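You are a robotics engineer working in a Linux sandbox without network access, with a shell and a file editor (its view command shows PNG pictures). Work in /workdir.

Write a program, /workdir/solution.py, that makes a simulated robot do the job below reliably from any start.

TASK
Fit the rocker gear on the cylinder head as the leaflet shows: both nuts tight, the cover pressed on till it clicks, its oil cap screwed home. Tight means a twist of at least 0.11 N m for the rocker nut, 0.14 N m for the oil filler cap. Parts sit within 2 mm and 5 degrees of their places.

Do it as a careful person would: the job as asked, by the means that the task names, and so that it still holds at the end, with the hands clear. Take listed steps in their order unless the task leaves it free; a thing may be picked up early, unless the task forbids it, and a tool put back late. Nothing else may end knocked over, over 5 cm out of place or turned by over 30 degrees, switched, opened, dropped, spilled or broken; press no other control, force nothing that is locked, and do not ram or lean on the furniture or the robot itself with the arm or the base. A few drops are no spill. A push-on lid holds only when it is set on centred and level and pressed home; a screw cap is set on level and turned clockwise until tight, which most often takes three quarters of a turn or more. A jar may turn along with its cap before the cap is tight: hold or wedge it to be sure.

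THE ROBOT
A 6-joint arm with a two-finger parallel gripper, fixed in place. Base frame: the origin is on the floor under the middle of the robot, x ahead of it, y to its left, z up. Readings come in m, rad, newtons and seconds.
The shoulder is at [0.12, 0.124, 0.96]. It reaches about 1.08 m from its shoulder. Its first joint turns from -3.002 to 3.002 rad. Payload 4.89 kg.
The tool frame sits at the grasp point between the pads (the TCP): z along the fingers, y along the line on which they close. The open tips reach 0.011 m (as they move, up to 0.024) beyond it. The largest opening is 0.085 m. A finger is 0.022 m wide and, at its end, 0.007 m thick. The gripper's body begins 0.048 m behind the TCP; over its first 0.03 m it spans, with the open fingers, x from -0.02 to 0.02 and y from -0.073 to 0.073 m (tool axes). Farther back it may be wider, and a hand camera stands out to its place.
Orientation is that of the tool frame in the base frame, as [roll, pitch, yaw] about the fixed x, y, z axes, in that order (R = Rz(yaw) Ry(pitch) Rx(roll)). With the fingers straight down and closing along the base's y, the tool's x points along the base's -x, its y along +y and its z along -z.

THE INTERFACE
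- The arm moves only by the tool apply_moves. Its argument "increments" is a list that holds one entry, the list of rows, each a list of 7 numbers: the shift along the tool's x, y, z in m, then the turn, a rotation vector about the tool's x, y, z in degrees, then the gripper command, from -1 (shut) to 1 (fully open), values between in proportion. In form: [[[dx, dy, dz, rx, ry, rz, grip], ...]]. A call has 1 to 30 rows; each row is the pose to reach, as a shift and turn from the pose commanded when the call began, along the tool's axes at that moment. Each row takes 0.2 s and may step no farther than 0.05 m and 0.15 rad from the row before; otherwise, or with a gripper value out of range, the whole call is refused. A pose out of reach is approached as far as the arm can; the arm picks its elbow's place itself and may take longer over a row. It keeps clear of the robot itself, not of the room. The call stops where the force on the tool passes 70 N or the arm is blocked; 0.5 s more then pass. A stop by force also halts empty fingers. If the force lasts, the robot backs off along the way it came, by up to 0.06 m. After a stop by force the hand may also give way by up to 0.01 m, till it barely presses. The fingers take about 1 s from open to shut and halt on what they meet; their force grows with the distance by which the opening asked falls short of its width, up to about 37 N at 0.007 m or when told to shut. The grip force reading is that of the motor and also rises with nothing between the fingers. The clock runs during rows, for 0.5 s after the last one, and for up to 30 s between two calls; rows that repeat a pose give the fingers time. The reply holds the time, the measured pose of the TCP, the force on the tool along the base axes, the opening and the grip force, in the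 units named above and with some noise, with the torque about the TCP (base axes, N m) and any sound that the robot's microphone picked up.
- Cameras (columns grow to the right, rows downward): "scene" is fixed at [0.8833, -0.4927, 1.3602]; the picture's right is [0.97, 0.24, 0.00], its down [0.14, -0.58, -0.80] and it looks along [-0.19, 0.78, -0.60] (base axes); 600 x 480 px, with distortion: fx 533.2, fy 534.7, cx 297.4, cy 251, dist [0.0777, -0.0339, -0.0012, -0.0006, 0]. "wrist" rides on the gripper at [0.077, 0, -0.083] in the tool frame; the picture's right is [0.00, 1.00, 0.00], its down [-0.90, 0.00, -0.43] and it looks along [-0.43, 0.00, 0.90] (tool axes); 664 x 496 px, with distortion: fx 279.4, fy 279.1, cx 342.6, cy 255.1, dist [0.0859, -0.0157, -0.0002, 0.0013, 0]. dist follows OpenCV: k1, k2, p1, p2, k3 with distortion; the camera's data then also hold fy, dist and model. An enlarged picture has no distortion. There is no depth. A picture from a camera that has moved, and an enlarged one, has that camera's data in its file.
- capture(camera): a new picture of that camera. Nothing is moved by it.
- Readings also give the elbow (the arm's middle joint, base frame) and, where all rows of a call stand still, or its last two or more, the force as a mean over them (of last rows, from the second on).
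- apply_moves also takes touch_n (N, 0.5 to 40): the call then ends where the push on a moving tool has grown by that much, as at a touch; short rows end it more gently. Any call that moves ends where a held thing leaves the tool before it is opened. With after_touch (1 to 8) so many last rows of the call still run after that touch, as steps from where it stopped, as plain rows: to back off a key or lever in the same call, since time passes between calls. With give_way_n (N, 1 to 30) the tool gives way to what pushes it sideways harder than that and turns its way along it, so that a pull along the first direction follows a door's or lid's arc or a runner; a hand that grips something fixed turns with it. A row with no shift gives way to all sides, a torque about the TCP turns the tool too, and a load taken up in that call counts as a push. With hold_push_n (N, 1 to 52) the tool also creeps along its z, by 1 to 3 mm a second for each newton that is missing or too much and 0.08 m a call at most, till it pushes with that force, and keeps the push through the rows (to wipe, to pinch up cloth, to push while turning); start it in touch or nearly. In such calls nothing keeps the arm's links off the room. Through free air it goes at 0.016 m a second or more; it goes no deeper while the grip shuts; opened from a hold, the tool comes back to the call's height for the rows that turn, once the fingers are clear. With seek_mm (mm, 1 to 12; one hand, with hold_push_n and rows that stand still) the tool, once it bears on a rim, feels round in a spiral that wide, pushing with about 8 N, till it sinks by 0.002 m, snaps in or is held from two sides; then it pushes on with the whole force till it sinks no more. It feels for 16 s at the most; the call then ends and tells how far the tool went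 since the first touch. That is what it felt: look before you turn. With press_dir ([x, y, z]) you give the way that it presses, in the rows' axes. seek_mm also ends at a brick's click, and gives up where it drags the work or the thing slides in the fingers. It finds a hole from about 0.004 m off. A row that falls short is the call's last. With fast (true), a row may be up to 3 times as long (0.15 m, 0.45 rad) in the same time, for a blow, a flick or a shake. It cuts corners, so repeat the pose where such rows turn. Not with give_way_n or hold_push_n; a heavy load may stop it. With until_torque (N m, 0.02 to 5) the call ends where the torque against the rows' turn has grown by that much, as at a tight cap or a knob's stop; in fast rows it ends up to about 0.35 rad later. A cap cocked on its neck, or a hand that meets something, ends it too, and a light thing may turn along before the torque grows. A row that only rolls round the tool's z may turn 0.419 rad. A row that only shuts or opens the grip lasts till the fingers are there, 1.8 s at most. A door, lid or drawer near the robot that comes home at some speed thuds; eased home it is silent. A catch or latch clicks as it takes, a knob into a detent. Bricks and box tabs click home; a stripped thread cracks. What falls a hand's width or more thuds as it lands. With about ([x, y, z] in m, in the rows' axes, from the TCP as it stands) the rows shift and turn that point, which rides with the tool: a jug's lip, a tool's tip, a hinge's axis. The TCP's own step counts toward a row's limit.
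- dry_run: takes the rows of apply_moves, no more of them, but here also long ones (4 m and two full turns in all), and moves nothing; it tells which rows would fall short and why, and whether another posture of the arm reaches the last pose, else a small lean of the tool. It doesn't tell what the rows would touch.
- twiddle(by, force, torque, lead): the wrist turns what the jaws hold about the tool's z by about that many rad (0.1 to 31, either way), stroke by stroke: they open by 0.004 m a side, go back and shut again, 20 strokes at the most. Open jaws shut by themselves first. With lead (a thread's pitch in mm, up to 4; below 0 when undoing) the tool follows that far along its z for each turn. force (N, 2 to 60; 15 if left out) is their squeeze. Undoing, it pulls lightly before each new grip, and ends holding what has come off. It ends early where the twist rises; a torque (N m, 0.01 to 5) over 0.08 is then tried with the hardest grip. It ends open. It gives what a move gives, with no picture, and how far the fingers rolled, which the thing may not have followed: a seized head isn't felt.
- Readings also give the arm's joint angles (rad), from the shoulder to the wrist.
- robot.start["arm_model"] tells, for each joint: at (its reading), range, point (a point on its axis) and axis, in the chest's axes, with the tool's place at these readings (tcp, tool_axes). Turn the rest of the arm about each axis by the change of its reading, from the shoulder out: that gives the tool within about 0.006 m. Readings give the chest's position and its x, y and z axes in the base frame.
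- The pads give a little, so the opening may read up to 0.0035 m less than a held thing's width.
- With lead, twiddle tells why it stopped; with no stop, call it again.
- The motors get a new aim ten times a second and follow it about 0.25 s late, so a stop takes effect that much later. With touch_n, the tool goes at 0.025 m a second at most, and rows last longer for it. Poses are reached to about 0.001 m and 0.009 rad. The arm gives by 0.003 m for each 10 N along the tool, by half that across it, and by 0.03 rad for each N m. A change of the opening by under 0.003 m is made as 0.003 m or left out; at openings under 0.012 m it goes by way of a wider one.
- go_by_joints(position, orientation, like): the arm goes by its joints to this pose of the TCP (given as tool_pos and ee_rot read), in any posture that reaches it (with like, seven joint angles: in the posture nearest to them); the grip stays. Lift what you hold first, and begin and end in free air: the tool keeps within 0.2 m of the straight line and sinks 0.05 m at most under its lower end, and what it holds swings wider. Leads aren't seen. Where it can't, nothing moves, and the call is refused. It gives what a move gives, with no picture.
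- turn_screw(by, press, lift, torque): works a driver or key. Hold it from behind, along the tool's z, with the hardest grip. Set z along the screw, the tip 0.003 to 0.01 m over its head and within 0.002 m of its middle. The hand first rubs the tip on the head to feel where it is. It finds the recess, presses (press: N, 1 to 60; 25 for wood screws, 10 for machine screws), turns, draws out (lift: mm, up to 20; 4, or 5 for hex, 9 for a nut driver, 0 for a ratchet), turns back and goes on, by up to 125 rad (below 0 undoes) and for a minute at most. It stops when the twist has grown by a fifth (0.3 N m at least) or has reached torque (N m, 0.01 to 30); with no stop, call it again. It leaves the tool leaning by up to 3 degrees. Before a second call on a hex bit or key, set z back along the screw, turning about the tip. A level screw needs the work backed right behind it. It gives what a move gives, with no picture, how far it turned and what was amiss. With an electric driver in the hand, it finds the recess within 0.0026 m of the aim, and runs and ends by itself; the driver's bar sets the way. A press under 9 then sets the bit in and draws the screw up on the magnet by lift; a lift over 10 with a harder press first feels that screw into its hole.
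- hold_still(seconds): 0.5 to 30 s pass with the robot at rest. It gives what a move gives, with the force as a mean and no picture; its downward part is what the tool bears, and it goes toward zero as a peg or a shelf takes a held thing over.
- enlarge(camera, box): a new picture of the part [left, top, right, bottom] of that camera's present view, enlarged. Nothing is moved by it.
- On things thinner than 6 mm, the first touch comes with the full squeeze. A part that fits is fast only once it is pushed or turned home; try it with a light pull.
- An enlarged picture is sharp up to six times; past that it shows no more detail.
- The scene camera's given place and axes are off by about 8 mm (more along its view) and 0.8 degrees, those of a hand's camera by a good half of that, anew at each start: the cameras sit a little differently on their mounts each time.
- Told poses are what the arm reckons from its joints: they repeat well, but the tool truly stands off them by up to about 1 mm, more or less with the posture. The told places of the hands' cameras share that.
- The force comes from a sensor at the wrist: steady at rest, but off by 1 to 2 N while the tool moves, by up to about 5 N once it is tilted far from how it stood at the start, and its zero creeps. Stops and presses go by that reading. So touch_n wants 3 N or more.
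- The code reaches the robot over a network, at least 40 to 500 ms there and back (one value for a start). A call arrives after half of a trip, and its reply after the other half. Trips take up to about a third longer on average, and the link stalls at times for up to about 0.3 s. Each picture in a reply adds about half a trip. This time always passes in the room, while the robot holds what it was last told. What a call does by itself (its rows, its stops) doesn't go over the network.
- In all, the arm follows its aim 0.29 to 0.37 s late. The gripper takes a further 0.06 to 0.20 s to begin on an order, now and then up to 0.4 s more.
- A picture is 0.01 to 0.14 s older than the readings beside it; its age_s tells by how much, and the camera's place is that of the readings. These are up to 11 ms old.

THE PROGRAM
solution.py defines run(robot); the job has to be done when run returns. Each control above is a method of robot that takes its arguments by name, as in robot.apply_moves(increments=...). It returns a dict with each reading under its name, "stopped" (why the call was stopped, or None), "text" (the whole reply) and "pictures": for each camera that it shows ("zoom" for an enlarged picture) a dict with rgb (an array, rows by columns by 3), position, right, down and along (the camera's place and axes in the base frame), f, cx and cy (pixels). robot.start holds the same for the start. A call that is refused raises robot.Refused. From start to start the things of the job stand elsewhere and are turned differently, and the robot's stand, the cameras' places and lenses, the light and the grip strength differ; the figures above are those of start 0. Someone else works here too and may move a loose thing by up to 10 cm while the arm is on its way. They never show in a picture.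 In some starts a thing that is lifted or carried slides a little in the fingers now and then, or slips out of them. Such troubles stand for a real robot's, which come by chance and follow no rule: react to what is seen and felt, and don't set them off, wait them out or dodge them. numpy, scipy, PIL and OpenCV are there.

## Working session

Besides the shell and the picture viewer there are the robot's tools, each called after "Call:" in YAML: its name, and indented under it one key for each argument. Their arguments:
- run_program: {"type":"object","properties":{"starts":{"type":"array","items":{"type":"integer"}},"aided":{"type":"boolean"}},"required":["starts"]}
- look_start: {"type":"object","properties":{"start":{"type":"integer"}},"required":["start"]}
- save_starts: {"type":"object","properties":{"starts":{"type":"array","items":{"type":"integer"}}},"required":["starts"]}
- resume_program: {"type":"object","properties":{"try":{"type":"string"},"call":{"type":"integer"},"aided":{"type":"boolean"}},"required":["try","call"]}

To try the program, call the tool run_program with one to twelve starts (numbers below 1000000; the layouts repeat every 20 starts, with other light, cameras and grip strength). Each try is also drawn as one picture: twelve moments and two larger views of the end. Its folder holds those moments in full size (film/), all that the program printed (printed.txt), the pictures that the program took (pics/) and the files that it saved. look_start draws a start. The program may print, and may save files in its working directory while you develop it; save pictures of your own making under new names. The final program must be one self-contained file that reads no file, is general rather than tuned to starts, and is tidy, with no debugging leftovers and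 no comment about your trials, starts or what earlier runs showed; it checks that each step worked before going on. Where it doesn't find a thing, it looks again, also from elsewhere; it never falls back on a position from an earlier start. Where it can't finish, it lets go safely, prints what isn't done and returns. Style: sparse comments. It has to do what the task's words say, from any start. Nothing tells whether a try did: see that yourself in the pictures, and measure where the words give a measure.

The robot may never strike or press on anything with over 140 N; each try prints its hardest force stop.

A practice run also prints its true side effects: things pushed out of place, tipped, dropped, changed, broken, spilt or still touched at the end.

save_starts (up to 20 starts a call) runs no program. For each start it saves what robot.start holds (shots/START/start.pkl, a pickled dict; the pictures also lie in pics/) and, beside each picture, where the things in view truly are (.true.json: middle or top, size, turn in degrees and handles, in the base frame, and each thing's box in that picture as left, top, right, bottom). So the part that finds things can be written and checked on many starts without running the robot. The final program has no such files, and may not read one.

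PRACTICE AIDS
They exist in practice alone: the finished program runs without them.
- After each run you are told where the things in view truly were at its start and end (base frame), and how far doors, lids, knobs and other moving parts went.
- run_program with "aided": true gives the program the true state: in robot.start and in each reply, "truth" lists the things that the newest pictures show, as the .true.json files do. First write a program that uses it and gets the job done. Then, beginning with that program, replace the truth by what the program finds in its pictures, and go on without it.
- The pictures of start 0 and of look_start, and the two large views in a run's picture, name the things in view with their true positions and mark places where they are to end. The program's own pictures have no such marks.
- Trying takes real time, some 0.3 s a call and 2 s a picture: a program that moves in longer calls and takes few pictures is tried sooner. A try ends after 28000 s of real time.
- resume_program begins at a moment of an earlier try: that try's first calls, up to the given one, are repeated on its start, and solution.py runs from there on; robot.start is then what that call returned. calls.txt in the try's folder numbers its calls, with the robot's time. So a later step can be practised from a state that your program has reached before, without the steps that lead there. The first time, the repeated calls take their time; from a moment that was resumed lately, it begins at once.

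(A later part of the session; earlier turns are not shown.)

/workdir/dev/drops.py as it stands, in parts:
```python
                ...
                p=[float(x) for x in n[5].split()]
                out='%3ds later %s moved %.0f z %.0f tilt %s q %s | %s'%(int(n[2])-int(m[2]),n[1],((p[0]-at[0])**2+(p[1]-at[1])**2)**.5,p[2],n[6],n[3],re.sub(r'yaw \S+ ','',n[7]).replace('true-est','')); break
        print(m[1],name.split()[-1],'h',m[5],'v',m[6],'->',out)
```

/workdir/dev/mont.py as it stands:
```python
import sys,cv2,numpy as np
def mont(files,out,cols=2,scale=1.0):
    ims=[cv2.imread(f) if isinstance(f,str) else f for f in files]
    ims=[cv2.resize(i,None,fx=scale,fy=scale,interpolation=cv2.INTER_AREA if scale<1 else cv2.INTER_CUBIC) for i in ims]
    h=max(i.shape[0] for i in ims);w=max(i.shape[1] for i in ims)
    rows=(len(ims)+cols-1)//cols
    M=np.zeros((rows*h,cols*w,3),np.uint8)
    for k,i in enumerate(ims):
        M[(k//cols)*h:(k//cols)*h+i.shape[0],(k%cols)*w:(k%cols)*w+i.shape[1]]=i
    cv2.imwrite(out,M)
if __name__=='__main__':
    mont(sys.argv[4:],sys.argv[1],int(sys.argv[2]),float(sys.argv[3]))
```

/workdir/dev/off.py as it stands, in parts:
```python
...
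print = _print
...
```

View /tmp/a.jpg

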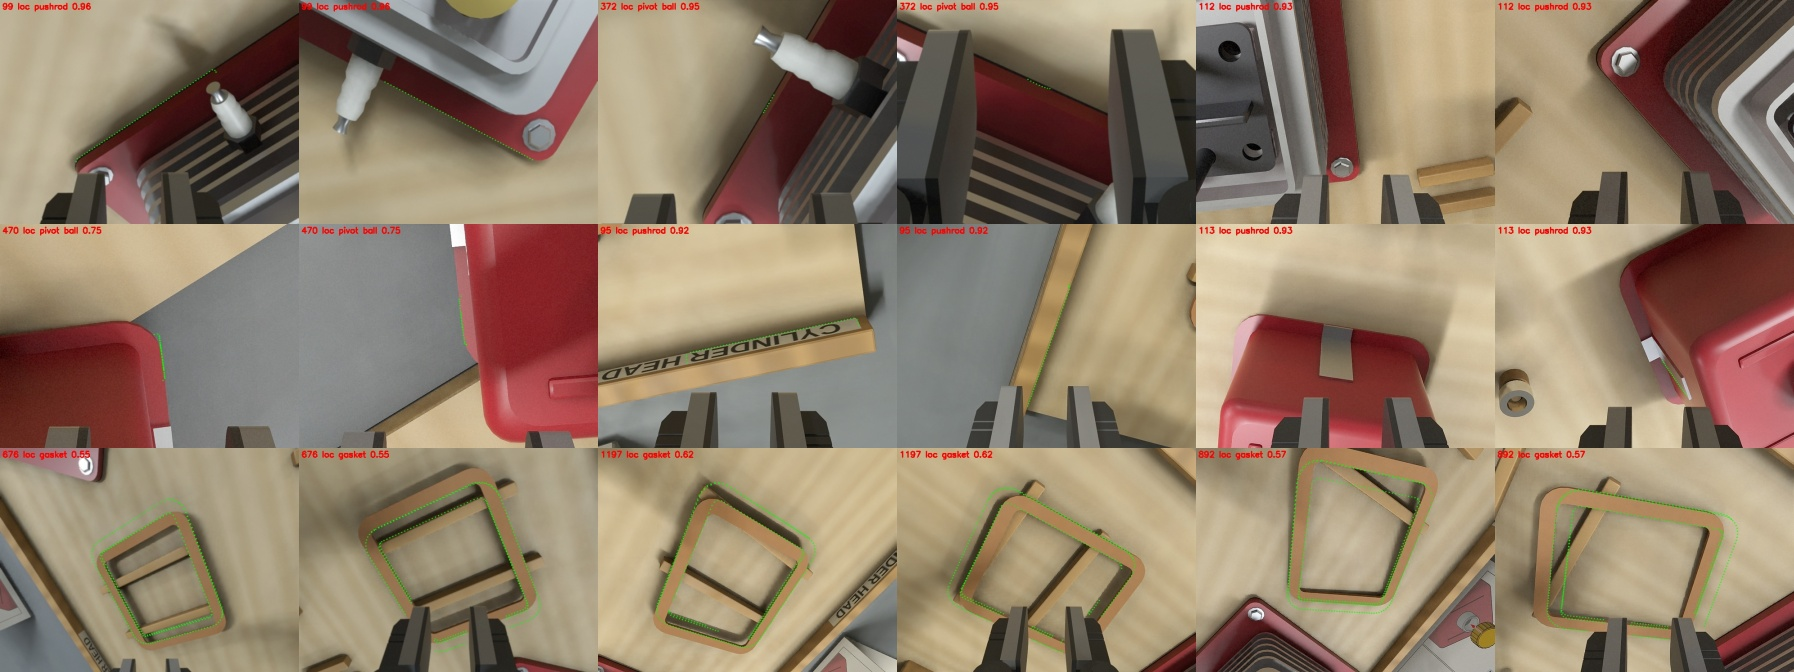

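```bash
cd /workdir && cat > dev/pics.py <<'EOF'
import glob, os
def picfile(run, call):
    d = glob.glob('/workdir/runs/*' + run)[0]
    calls = [int(l.split()[0]) for l in open(d + '/calls.txt') if l.split()[-1] in ('enlarge', 'capture')]
    files = sorted((f for f in glob.glob(d + '/pics/*.png') if not os.path.basename(f).startswith('000')), key=lambda f: int(os.path.basename(f).split('_')[0]))
    return files[calls.index(call)]
if __name__ == '__main__':
    import sys
    print(' '.join(picfile(a.split(':')[0], int(a.split(':')[1])) for a in sys.argv[1:]))
EOF
echo 'from pics import picfile' >> dev/off.py
python3 dev/mont.py /tmp/b.jpg 4 0.7 runs/013_start41/ov0095?_loc.jpg runs/013_start43/ov0175?_loc.jpg runs/013_start43/ov0181?_loc.jpg $(python3 dev/pics.py 013_start44:91 013_start46:91) && ls -la /tmp/b.jpg
```

```text
-rw-r--r-- 1 agent agent 335436 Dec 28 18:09 /tmp/b.jpg
```

View /tmp/b.jpg

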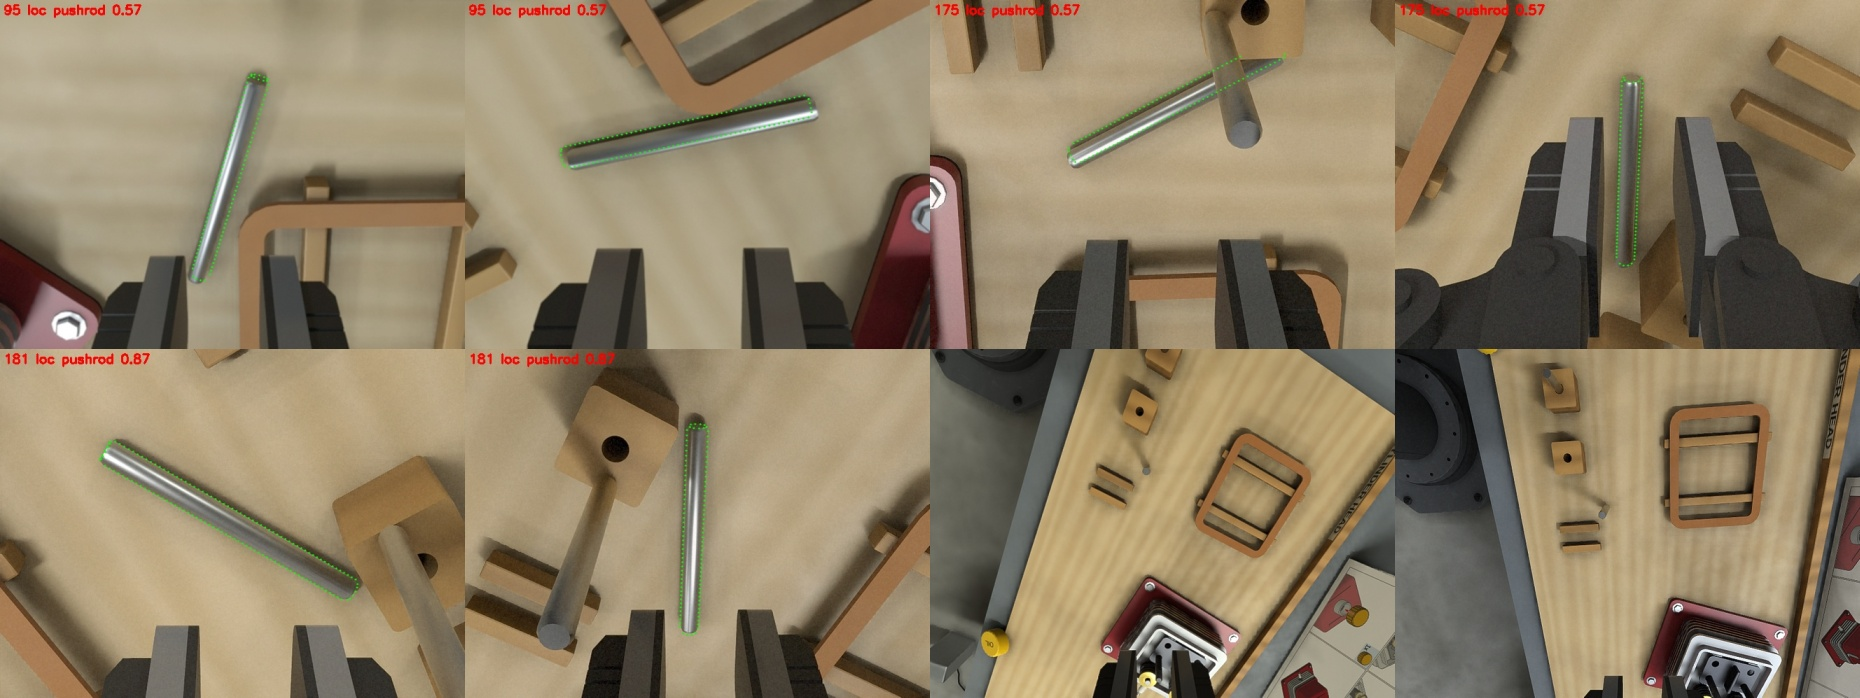

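```bash
cd /workdir && for s in 41 43 44 46; do echo "--- $s picks $(grep -c picked runs/013_start$s/log.txt)"; grep -B4 -E "left the tool" runs/013_start$s/log.txt | grep -E "picked|left the tool|sight|close_in|lower" | sed -E 's/ cpu.*//; s/in hand.*//; s/; the commanded.*//; s/true-est/T/' | cut -c1-170; grep SLID runs/013_start$s/log.txt | sed -E 's/q \[.*\] n [0-9]+ moved\(tool\)//; s/head \[[^]]*\]//; s/ cpu.*//; s/true-est/T/' | cut -c1-140 | head -12; done
```

```text
--- 41 picks 39
[683 1952s] picked o 8.60 g 44 
[685 1962s] sight  GASKET q [0.50 0.50 0.37 0.50 0.37] n 347 moved(tool) [-0.26  0.02 -0.07  0.09  0.08 -0.14]  T [-5.7 -7.8  0.1] yaw 49.0 tilt 0
[687 1964s] sight  GASKET q [0.50 0.50 0.50 0.50 0.38 0.44] n 347 moved(tool) [ 0.02  0.09 -0.    0.16  0.01 -0.03] head [-0.22 -0.43 -0.02 -0.01] T [-5.6 -7.8  0.1] yaw 
[692 1973s] close_in False off [ 0.25  0.42 -0.19]
[693 1973s]   . apply_moves {'touch_n': 3} F [ 0.6  0.1 -0.2] Mz -0.020 o 0.0 g 35 stopped in row 5: the held thing left the tool
[124 327s] sight SLID ROD  [ 2.47  0.29 -3.68 -0.18 -2.16  0.52]  T [-3.3 -3.2 -1.4] yaw -96.0 tilt 179
[197 511s] sight SLID ROD  [ -0.99  -0.04   6.57   0.02 -13.57  -0.1 ]  T [ 1.5 -1.5  4.7] yaw -135.0 tilt 0
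[487 1247s] sight SLID BALL  [-1.38 -0.1   1.03  0.06 -2.23 -0.01]  T [-1.1 -0.   1.4] yaw 8.0 tilt 0
--- 43 picks 25
[876 2733s] sight SLID COVER  [ 0.14 -0.34  6.27 -0.03  0.37 -0.5 ]  T [ 0.  -0.3 -0.1] yaw -50.0 tilt 0
--- 44 picks 42
[600 1526s] close_in False off [ 0.34 -0.22  0.05]
[602 1528s]   . apply_moves {} F [ 0.2 -0.2  1.3] Mz -0.030 o 11.6 g 0 hardest press of base, trunk or arm so far: 110 N | stops so far: 3 | stopped in row 6: the held th
[1102 3092s] close_in False off [-0.06 -0.05 -0.15]
[1104 3096s] picked o 15.80 g 28 
[1105 3096s]   . apply_moves {} F [0.3 0.1 0.3] Mz -0.010 o 8.3 g 0 hardest press of base, trunk or arm so far: 110 N | stops so far: 3 | stopped in row 8: the held thing
[2053 5134s] close_in False off [-0.27  0.41  0.18]
[2055 5138s] picked o 37.60 g 42 
[2056 5138s]   . apply_moves {} F [-0.6 -0.5  0.4] Mz -0.020 o 30.4 g 0 hardest press of base, trunk or arm so far: 110 N | stops so far: 3 | stopped in row 6: the held t
[2277 5651s] close_in False off [ 0.15 -0.02  0.64]
[2279 5655s] picked o 38.30 g 41 
[2280 5655s]   . apply_moves {} F [-0.3  0.2  0.6] Mz -0.050 o 30.4 g 0 hardest press of base, trunk or arm so far: 110 N | stops so far: 3 | stopped in row 9: the held t
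[2297 5697s] close_in False off [-0.19 -0.26  0.42]
[2299 5702s] picked o 38.00 g 41 
[2300 5702s]   . apply_moves {} F [-0.2  0.9  1.2] Mz -0.010 o 30.4 g 0 hardest press of base, trunk or arm so far: 110 N | stops so far: 3 | stopped in row 6: the held t
[751 1838s] sight SLID BALL  [-2.25  0.02  7.26  0.03 18.45 -0.08]  T [-7.   0.9  2.3] yaw 63.0 tilt 19
[1758 4517s] sight SLID COVER  [ 1.75  0.06  4.46 -0.    0.75  1.62]  T [ 1.6  0.3 -1.1] yaw -146.0 tilt 0
[1764 4525s] sight SLID COVER  [-1.37  0.07  0.88 -0.06 -0.52  2.77]  T [ 0.3 -0.4 -0.7] yaw -145.0 tilt 1
[1987 4978s] sight SLID CAP  [-0.06 -0.05  1.86  0.05  0.25  0.01]  T [ 0.7 -0.1 -0. ] yaw 67.0 tilt 1
[2179 5426s] sight SLID CAP  [-1.32  0.09  2.24  0.06  1.56 -0.04]  T [ 0.3 -1.1  0.4] yaw 98.0 tilt 0
--- 46 picks 46
[899 2550s] picked o 8.70 g 41 
[901 2557s] sight  GASKET q [0.59 0.59 0.32 0.59 0.42] n 348 moved(tool) [-0.19 -0.12  0.14  0.1   0.03 -0.06]  T [-8.5 -4.2 -0.1] yaw 26.0 tilt 0
[903 2559s] sight  GASKET q [0.59 0.59 0.59 0.33 0.35 0.43] n 349 moved(tool) [-0.02 -0.02  0.06 -0.12 -0.08  0.07] head [-0.15  0.32 -0.08 -0.02] T [-8.6 -4.  -0.1] yaw 
[908 2567s] close_in False off [0.01 0.01 0.12]
[909 2567s]   . apply_moves {'touch_n': 3} F [0.8 0.4 1.4] Mz -0.030 o 0.0 g 33 stopped in row 12: the held thing left the tool
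[581 1382s] sight SLID BALL  [ -3.26   0.07   4.59   0.01 -11.59   0.14]  T [2.1 1.5 3.3] yaw -83.0 tilt 80
[711 1850s] sight SLID BALL  [-0.31 -0.07 -0.49 -0.02 -2.34  0.08]  T [0.1 0.1 0.6] yaw 90.0 tilt 90
[1531 3752s] sight SLID CAP  [-0.75 -0.04  1.    0.03  1.78 -0.02]  T [-0.9  0.2  1.8] yaw 30.0 tilt 2
[1672 4084s] sight SLID CAP  [-0.3  -0.02  0.63  0.11  2.36  0.01]  T [ 0.8 -0.4  1.6] yaw -156.0 tilt 2
```

```bash
cd /workdir; wc -l src/*.py; cat dev/build.sh; cat src/a_geom.py src/b_parts.py
```

```text
  225 src/a_geom.py
  186 src/b_parts.py
  236 src/c_view.py
  163 src/d_arm.py
  157 src/e_bench.py
  166 src/f_look.py
  209 src/g_find.py
  310 src/h_job.py
 1652 total
#!/bin/bash
# usage: dev/build.sh [extra dev files...]
cd /workdir; cat src/[a-z]_*.py "$@" > solution.py; python3 -m py_compile solution.py && wc -l solution.py
"""Fits the rocker gear on the cylinder head: guide plate, pushrods, rocker arms, pivot balls,
nuts, gasket, cover and oil cap. Parts are found by fitting edge models to the pictures."""
from collections import namedtuple
from functools import lru_cache

import cv2
import numpy as np
from scipy.optimize import least_squares
from scipy.spatial.transform import Rotation

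MM = 1e-3
UP = np.array([0.0, 0.0, 1.0])
rad = np.radians
norm = np.linalg.norm


# ---------------------------------------------------------------- poses

def unit(v):
    return v / max(norm(v), 1e-12)


def turn(v):
    return cv2.Rodrigues(np.asarray(v, float))[0]


def turn_of(R):
    return Rotation.from_matrix(R).as_rotvec()


def pose(p=(0, 0, 0), R=None):
    T = np.eye(4)
    T[:3, 3] = p
    if R is not None:
        T[:3, :3] = R
    return T


def flat(x, y, z, yaw=0.0):
    return pose((x, y, z), turn((0, 0, yaw)))


def mm(x, y, z, yaw=0.0):
    return flat(x * MM, y * MM, z * MM, yaw)


def inv(T):
    return pose(-T[:3, :3].T @ T[:3, 3], T[:3, :3].T)


def apply(T, points):
    return np.asarray(points) @ T[:3, :3].T + T[:3, 3]


def moved(T, shift):
    return pose(T[:3, 3] + shift, T[:3, :3])


def nudged(T, x):
    """T shifted by x[:3] and turned about its own origin by x[3:], both in the outer axes."""
    return pose(T[:3, 3] + x[:3], turn(x[3:6]) @ T[:3, :3])


def gap(A, B):
    return np.r_[B[:3, 3] - A[:3, 3], turn_of(B[:3, :3] @ A[:3, :3].T)]


def yaw_of(T):
    return np.arctan2(T[1, 0] - T[0, 1], T[0, 0] + T[1, 1])


def tilt_of(T):
    return np.arccos(np.clip(T[2, 2], -1, 1))


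def angle(a, b):
    return np.arctan2(norm(np.cross(a, b)), a @ b)


def wrap(a, period=2 * np.pi):
    return (a + period / 2) % period - period / 2


def swing(a, b):
    """The least turn that takes direction a to direction b."""
    axis = np.cross(a, b)
    if norm(axis) < 1e-9 and a @ b < 0:
        axis = np.cross(a, (0.6, 0.64, 0.48))
    return turn(unit(axis) * angle(a, b))


# ---------------------------------------------------------------- solids (drawn in mm)

def disc(r, x=0, y=0, n=32):
    a = np.arange(n) * 2 * np.pi / n
    r = r * (1 + (np.pi / n) ** 2 / 3)
    return np.c_[x + r * np.cos(a), y + r * np.sin(a)]


def oblong(w, h, r=0, x=0, y=0):
    a = np.linspace(0, np.pi / 2, 6 if r else 1)
    return np.vstack([np.c_[x + sx * (w / 2 - r) + r * np.cos(a + k * np.pi / 2),
                            y + sy * (h / 2 - r) + r * np.sin(a + k * np.pi / 2)]
                      for k, (sx, sy) in enumerate(((1, 1), (-1, 1), (-1, -1), (1, -1)))])


def hexagon(flats, x=0, y=0):
    a = np.arange(6) * np.pi / 3
    return np.c_[x + flats / 3 ** 0.5 * np.cos(a), y + flats / 3 ** 0.5 * np.sin(a)]


class Solid:
    """A convex outline drawn out from z0 to z1. `show` names the edges that pictures show:
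    t top, b bottom, s sides."""

    def __init__(self, outline, z0, z1, show="ts", top=None, holes=(), frame=None):
        top = outline if top is None else top
        frame = np.eye(4) if frame is None else frame
        self.low = apply(frame, np.c_[outline, np.full(len(outline), z0)] * MM)
        self.high = apply(frame, np.c_[top, np.full(len(top), z1)] * MM)
        side = np.cross(np.roll(self.low, -1, 0) - self.low, self.high - self.low)
        self.side = side / norm(side, axis=1)[:, None]
        axis = frame[:3, 2]
        self.normals = np.vstack([self.side, axis, -axis])
        self.offsets = np.r_[(self.side * self.low).sum(1), axis @ self.high[0], -axis @ self.low[0]]
        corners = np.r_[self.low, self.high]
        self.least, self.most = corners.min(0), corners.max(0)
        self.middle, self.radius = (self.least + self.most) / 2, norm(self.most - self.least) / 2
        self.show, self.holes = show, list(holes)

    def span(self, points, rays, grow):
        room = self.offsets + grow - points @ self.normals.T
        rate = rays @ self.normals.T
        t = room / np.where(np.abs(rate) < 1e-12, 1e-12, rate)
        return np.where(rate < 0, t, -np.inf).max(1), np.where(rate >= 0, t, np.inf).min(1)

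    def blocks(self, points, rays, grow):
        hit = np.zeros(len(points), bool)
        d = self.middle - points
        along = np.clip((d * rays).sum(1) / (rays * rays).sum(1), 0, 1)
        near = np.flatnonzero(norm(d - along[:, None] * rays, axis=1) < self.radius + grow)
        if len(near):
            t0, t1 = self.span(points[near], rays[near], grow)
            t0, t1 = np.maximum(t0, 0), np.minimum(t1, 1)
            inside = t0 < t1
            for hole in self.holes:
                h0, h1 = hole.span(points[near], rays[near], abs(grow))
                inside &= ~((h0 <= t0) & (h1 >= t1))
            hit[near] = inside
        return hit

    def distance(self, points):
        d = (points @ self.normals.T - self.offsets).max(1)
        for hole in self.holes:
            d = np.maximum(d, -(points @ hole.normals[:-2].T - hole.offsets[:-2]).max(1))
        return d

    def skin(self, step):
        """Points all over the surface, about step apart."""
        def between(a, b):
            return np.linspace(a, b, int(np.ceil(norm(b - a, axis=-1).max() / step)) + 1)

        rings = np.r_[between(self.low, self.high),
                      between(self.low, self.low * 0 + self.low.mean(0)),
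                      between(self.high, self.high * 0 + self.high.mean(0))]
        points = between(rings, np.roll(rings, 1, 1)).reshape(-1, 3)
        points = points[np.unique(np.round(points / step * 1.5), axis=0, return_index=True)[1]]
        points = np.r_[points, self.low, self.high]
        return points[self.distance(points) < 1e-5]


class Model:
    def __init__(self, *solids, step=1.0, halo=-0.15):
        self.solids, self.step, self.halo = solids, step * MM, halo * MM
        edges = []
        for solid in solids:
            for s in [solid] + solid.holes:
                none = np.zeros((len(s.low), 6))
                for key, ring in (("t", s.high), ("b", s.low)):
                    if key in s.show:
                        edges.append(np.c_[ring, np.roll(ring, -1, 0), none])
                if "s" in s.show:
                    edges.append(np.c_[s.low, s.high, s.side, np.roll(s.side, 1, 0)])
        edges = np.vstack(edges) if edges else np.zeros((0, 12))
        self.a, self.b, self.n1, self.n2 = np.split(edges, 4, axis=1)
        self.sharp = (self.n1 * self.n2).sum(1) < 0.8
        self.length = norm(self.b - self.a, axis=1)
        self.corners = np.vstack([np.vstack([s.low, s.high]) for s in solids])
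        self.middle = (self.corners.min(0) + self.corners.max(0)) / 2
        self.radius = norm(self.corners - self.middle, axis=1).max()

    def hides(self, points, eye, grow=-0.15 * MM):
        hidden = np.zeros(len(points), bool)
        for solid in self.solids:
            rest = np.flatnonzero(~hidden)
            hidden[rest] = solid.blocks(points[rest], eye - points[rest], grow)
        return hidden

    def distance(self, points, far):
        """Each point's distance from the model, or far where it is more than that."""
        d = np.full(len(points), far)
        for solid in self.solids:
            near = ((points > solid.least - far) & (points < solid.most + far)).all(1)
            if near.any():
                d[near] = np.minimum(d[near], solid.distance(points[near]))
        return d

    @lru_cache(None)
    def skin(self, step=4.0):
        return np.vstack([solid.skin(step * MM) for solid in self.solids])

    def edge_points(self, eye, step=None):
        """Points on the edges that are seen from eye, and the edges' directions there."""
        ray = eye - self.a
        drawn = np.flatnonzero(self.sharp | ((ray * self.n1).sum(1) * (ray * self.n2).sum(1) < 0))
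        ends = np.cumsum(self.length[drawn])
        step = step or self.step
        at = np.arange(step / 2, ends[-1], step)
        k = np.searchsorted(ends, at)
        edge = drawn[k]
        share = 1 - (ends[k] - at) / self.length[edge]
        way = self.b[edge] - self.a[edge]
        points = self.a[edge] + share[:, None] * way
        seen = ~self.hides(points, eye)
        return points[seen], (way / self.length[edge, None])[seen]


# ---------------------------------------------------------------- the things and the hand

SIDEWAYS = pose(R=np.array([[0, 0, 1], [1, 0, 0], [0, 1, 0.0]]))
STUD_TOP, RIM_TOP, BOARD_THICKNESS = 116, 71, 12


def head_model():
    solids = [Solid(oblong(160, 132, 8), 0, 8, "t"),
              Solid(oblong(112, 98, 10), 8, 60, "t", holes=[Solid(disc(4, x, 23), 8, 60, "t") for x in (-22, 22)]),
              Solid(oblong(92, 78, 7), 60, RIM_TOP, "tb", holes=[Solid(oblong(86, 72, 4), 60, RIM_TOP, "t")]),
              Solid(oblong(12, 40, 0, 0, -65), 26, 40, "")]
    for x in (-22, 22):
        solids += [Solid(disc(3.8, x, 3), 66, STUD_TOP - 1, "s"),
                   Solid(disc(3.8, x, 3), STUD_TOP - 1, STUD_TOP, "t", top=disc(2.8, x, 3)),
                   Solid(disc(7.4, x, 3), 60, 65.8, "t"),
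                   Solid(disc(11, x, -21), 85, 87.5, "t"), Solid(disc(10, x, -21, 12), 60, 85, ""),
                   Solid(disc(3.1, x, -21), 87.5, 94, "t"), Solid(oblong(11.7, 4.6, 0, x, 30.6), 60, 65.7, "t")]
    return Model(*solids, step=2)


def board_model():
    solids = [Solid(oblong(730, 340), -BOARD_THICKNESS, 0, "t"), Solid(oblong(730, 10, 0, 0, 165), 0, 18, "t")]
    solids += [Solid(oblong(28, 28, 2, x, -105), 0, 30, "t", holes=[Solid(disc(4.5, x, -105), 0, 30, "")]) for x in (-300, -245)]
    solids += [Solid(disc(7, x, -20, 12), 0, 8, "") for x in (150, 210)]
    solids += [Solid(oblong(8, 44, 0, -165 + x, -105), 0, 10, "") for x in (-11, 11)]
    solids += [Solid(oblong(8, 109, 0, -225 + x, 45), 0, 10, "") for x in (-28, 28)]
    return Model(*solids, step=6)


def arm_model():
    wall = np.array([(-28.8, 2.8), (25, 2.8), (25, 12.8), (11.2, 16.5), (-8.5, 16.5), (-28.8, 7.5)])
    return Model(Solid(oblong(16.7, 54, 0, 0, -2), 2.8, 5.05, "t", holes=[Solid(disc(4.35), 2.8, 5.05, "tb")]),
                 Solid(wall, 8.37, 10, "tb", frame=SIDEWAYS), Solid(wall, -10, -8.37, "tb", frame=SIDEWAYS),
                 Solid(oblong(16.7, 2.1, 0, 0, 23.95), 5.05, 12.5, "t"),
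                 Solid(disc(5.2, 0, 18), 5.05, 9, "tb", top=disc(2, 0, 18)),
                 Solid(oblong(16, 10, 0, 0, 20), 0, 2.8, ""), Solid(oblong(16, 10, 0, 0, -24), 0, 2.8, ""), step=0.8)


def cover_model():
    return Model(Solid(oblong(111, 97, 14), 0, 2, "t"), Solid(oblong(97, 83, 7), 2, 64, "bs"),
                 Solid(oblong(97, 83, 7), 64, 66.8, "s", top=oblong(94.7, 80.7, 6)),
                 Solid(oblong(94.7, 80.7, 6), 66.8, 68, "s", top=oblong(89, 75, 3)),
                 Solid(disc(14.9), 68, 83, "sb"),
                 Solid(disc(14.9), 83, 84, "t", top=disc(14.1), holes=[Solid(disc(11.6), 83, 84, "t")]),
                 *[Solid(oblong(66, 3, 0, 0, y), 68, 69, "t") for y in (-27, 27)], step=1.5)


HEAD, BOARD = head_model(), board_model()
ROOM = Model(Solid(oblong(3000, 3000), -200, -BOARD_THICKNESS, ""),
             Solid(oblong(900, 300, 0, 0, 338), -BOARD_THICKNESS, 270, "", top=oblong(900, 300, 0, 0, 535)))
PLATE = Model(Solid(oblong(64, 38, 5), 0, 3, "tb",
                    holes=[Solid(disc(4.25, x, y), 0, 3, "tb") for x in (-22, 22) for y in (-10, 10)]),
              Solid(oblong(3.8, 29.7, 1), 3, 18, "bs"),
              Solid(oblong(3.8, 29.7, 1), 18, 19, "t", top=oblong(1.8, 27.7, 0.3)))
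ROD = Model(Solid(disc(3.47), 0.6, 79.4, "s"), Solid(disc(2.9), 0, 0.6, "b", top=disc(3.47)),
            Solid(disc(3.47), 79.4, 80, "t", top=disc(2.9)), step=0.7)
ARM = arm_model()
BALL = Model(Solid(disc(7.5), 3, 10, "ts", holes=[Solid(disc(4.25), 0, 10, "t")]),
             Solid(disc(5.5), 0, 3, "", top=disc(7.5), holes=[Solid(disc(4.25), 0, 10, "b")]), step=0.5)
NUT = Model(Solid(hexagon(16), 3, 19, "tsb", holes=[Solid(disc(4.3), 0, 19, "t")]),
            Solid(disc(6.9), 0, 3, "bs", holes=[Solid(disc(4.3), 0, 19, "b")]), step=0.6)
GASKET = Model(Solid(oblong(111.3, 97.3, 14), 0, 3, "tb", holes=[Solid(oblong(93.2, 79.2, 5), 0, 3, "tb")]), step=2)
COVER = cover_model()
CAP = Model(Solid(disc(19.25), 0, 14, "sb", holes=[Solid(disc(15.6), 0, 14, "b")]), Solid(disc(19.25), 14, 16, "st"),
            Solid(disc(19.25), 16, 17, "t", top=disc(18.2)))


def tip_of(opening):
    """How far the fingertips reach beyond the TCP."""
    return (np.sqrt(57.15 ** 2 - (opening / MM / 2 - 5.3) ** 2) - 32.9) * MM


@lru_cache(None)
def hand_model(opening_mm):
    o, t = opening_mm / 2, tip_of(opening_mm * MM) / MM
    solids = []
    for s in (-1, 1):
        def strip(width, y0, y1):
            return oblong(width, y1 - y0, 0, 0, s * (y0 + y1) / 2)

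        solids += [Solid(strip(22, o, o + 6.5), t - 37, t, ""), Solid(strip(15, o + 6.5, o + 13), t - 37, t - 6, ""),
                   Solid(strip(28, o, o + 13), t - 50, t - 37, ""),
                   Solid(strip(15, o + 13, o + 26), t - 43, t - 37, "", top=strip(15, o + 13, o + 16)),
                   Solid(strip(28, 42, 63 + o / 4), -72 - o / 3, t - 43, "", top=strip(28, o + 13, o + 27)),
                   Solid(strip(38, 6, 20), -78, t - 50, "", top=strip(30, o, o + 13))]
    solids += [Solid(oblong(42, 82), -80, -47, "", top=oblong(40, 46)), Solid(disc(40, n=12), -260, -80, ""),
               Solid(oblong(26, 34, 0, -41, 0), -120, -79, "")]
    return Model(*solids, halo=1.0)


@lru_cache(None)
def hand_skin(opening_mm):
    camera = Solid(oblong(34, 28, 0, 83, 0), -112, -77), Solid(oblong(40, 14, 0, 55, 0), -122, -98)
    return np.vstack([s.skin(4 * MM if s.radius < 25 * MM else 9 * MM if s.radius < 80 * MM else 25 * MM)
                      for s in hand_model(opening_mm).solids + camera])


Grasp = namedtuple("Grasp", "tool width square cost")


def grasps(point, lines, width, depths, cost=0.0, leans=range(-170, 181, 10), sides=(0,)):
    """Tool poses in a part's frame. The pads close on point along each line (a heading in degrees,
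    or a direction), lean about it, reach depth beyond the point and stand to one side of it."""
    found = []
    for line in lines:
        across = np.array([np.cos(rad(line)), np.sin(rad(line)), 0] if np.isscalar(line) else line, float)
        straight = -UP if abs(across[2]) < 0.9 else np.array([0.0, 1.0, 0.0])
        for lean in leans:
            along = turn(across * rad(lean)) @ straight
            axes = np.c_[np.cross(across, along), across, along]
            for k, depth in enumerate(depths):
                for side in sides:
                    place = np.array(point) * MM + axes @ (side * MM, 0, depth * MM - tip_of(width * MM))
                    found.append(Grasp(pose(place, axes), width * MM, along[2] < -0.9999 and not side,
                                       cost + 0.3 * k + 0.05 * abs(side) + min(abs(lean), 50) / 60))
    return found


class Kind:
    """turns: how often the part repeats about its axis, 0 if it is round. rests: the turns (degrees)
    that lay it on a side or upside down."""

    def __init__(self, name, model, colour, turns, rests, *grips, pitch=0, torque=0, ends_alike=False):
        self.name, self.model, self.colour, self.turns = name, model, colour, turns
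        self.pitch, self.torque = pitch, torque
        self.rests = [turn(rad(r)) for r in [(0, 0, 0)] + rests]
        twins = [np.eye(4)] + [pose(2 * model.middle, turn(rad(UPSIDE_DOWN)))] * ends_alike
        self.holds = np.array([twin @ g.tool for twin in twins for g in sum(grips, [])])
        self.grasps = sum(grips, []) * len(twins)
        self.tools = np.array([g.tool for g in self.grasps])
        self.costs = np.array([g.cost for g in self.grasps])
        self.outermost = np.array([[(x, y, tip_of(g.width), 1) for x in (-0.011, 0.011) for y in (-g.width / 2, g.width / 2)]
                                   + [(0.1, 0, -0.072, 1)] for g in self.grasps])


ALL_ROUND, ENDWAYS = range(0, 360, 15), [(0, 0, 1), (0, 0, -1)]
ON_SIDE, UPSIDE_DOWN = (90, 0, 0), (180, 0, 0)
LEANING = [a for a in range(-170, 181, 10) if a]
GUIDE_PLATE = Kind(
    "guide plate", PLATE, "grey", 2, [(0, 55, 0), (0, 152, 0)],
    *[grasps((0, y, 13), (0, 180), 3.8, (5, 2), abs(y) / 30) for y in (-8, -5, 5, 8)],
    *[grasps((x, 0, 1.5), (90, 270), 38, (2, 0), 2, LEANING, (-8, 0, 8)) for x in (-15, 0, 15)])
PUSHROD = Kind(
    "pushrod", ROD, "grey", 0, [ON_SIDE],
    grasps((0, 0, 72), ALL_ROUND, 7, (4, 2), 0, range(-40, 41, 10)),
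    grasps((0, 0, 72), (0, 180), 7, (2, 1.5, 1), 1, (-55, -45, -35, 35, 45, 55), (-9.5, 9.5)), ends_alike=True)
ROCKER_ARM = Kind(
    "rocker arm", ARM, "yellow", 1, [(0, 90, 0), (0, -90, 0), UPSIDE_DOWN],
    *[grasps((0, y, 10), (0, 180), 20, (5, 2, 0), abs(y) / 20) for y in (0, -7, 7, -14, 14)],
    grasps((0, -2, 5.5), (90, 270), 54, (2, 0, -2, -4), 2, LEANING, (-6, -3, 0, 3, 6)))
PIVOT_BALL = Kind(
    "pivot ball", BALL, "grey", 0, [ON_SIDE, UPSIDE_DOWN],
    grasps((0, 0, 7), ALL_ROUND, 15, (2.5,)),
    grasps((0, 0, 6.5), ALL_ROUND, 15, (1, -1), 1, LEANING, (-8, -5, 0, 5, 8)))
ROCKER_NUT = Kind(
    "rocker nut", NUT, "grey", 6, [ON_SIDE, UPSIDE_DOWN],
    grasps((0, 0, 12), range(30, 360, 60), 16, (5, 2, 0)),
    grasps((0, 0, 12), range(0, 360, 60), 18.4, (3, 1, -1), 1, LEANING, (-3, 0, 3)),
    grasps((0, 0, 9.5), ENDWAYS, 19, (4, 0, -3), 1, range(0, 360, 15), (-6, 0, 6)), pitch=1.25, torque=0.18)
CORK_GASKET = Kind(
    "gasket", GASKET, "brown", 2, [],
    *[grasps((0, y, 1.5), (90, 270), 9, (1.5, 0.5), 0, range(-10, 11, 5)) for y in (-44.1, 44.1)])
ROCKER_COVER = Kind(
    "rocker cover", COVER, "red", 2, [(84, 0, 0), (0, 84, 0)],
    grasps((0, 0, 78), ALL_ROUND, 29.8, (6, 4, 2), 0, range(-50, 51, 5)))
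OIL_CAP = Kind(
    "oil cap", CAP, "yellow", 0, [ON_SIDE, UPSIDE_DOWN],
    grasps((0, 0, 10), ALL_ROUND, 38.6, (5, 2, 0)),
    grasps((0, 0, 9), ALL_ROUND, 38.6, (2, -1), 1, LEANING, (-7, 7)), pitch=3, torque=0.22)

# entry: the height over the seat at which the part meets the head; release: where it is let go
Step = namedtuple("Step", "kind seat entry release")
STEPS = [Step(GUIDE_PLATE, mm(0, 13, 66), 50 * MM, 0),
         *[Step(PUSHROD, mm(x, 23, 14), 55 * MM, 0) for x in (-22, 22)],
         *[Step(ROCKER_ARM, mm(x, 3, 91.2), 22 * MM, 0) for x in (-22, 22)],
         *[Step(PIVOT_BALL, mm(x, 3, 96.2), 19.8 * MM, 10 * MM) for x in (-22, 22)],
         *[Step(ROCKER_NUT, mm(x, 3, 106.2), 9.8 * MM, 0) for x in (-22, 22)],
         Step(CORK_GASKET, mm(0, 0, 60), 11 * MM, 13 * MM),
         Step(ROCKER_COVER, mm(0, 0, 63), 8 * MM, 0),
         Step(OIL_CAP, mm(0, 0, 138.5), 8.5 * MM, 0)]
ON_STANDS = [(GUIDE_PLATE, mm(-165, -105, 10)), (CORK_GASKET, mm(-225, 45, 10)),
             (PUSHROD, mm(-300, -105, 0)), (PUSHROD, mm(-245, -105, 0)),
             (PIVOT_BALL, mm(150, -20, 8)), (PIVOT_BALL, mm(210, -20, 8))]
LOOSE = [ROCKER_COVER, OIL_CAP, ROCKER_ARM, ROCKER_ARM, ROCKER_NUT, ROCKER_NUT]
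```

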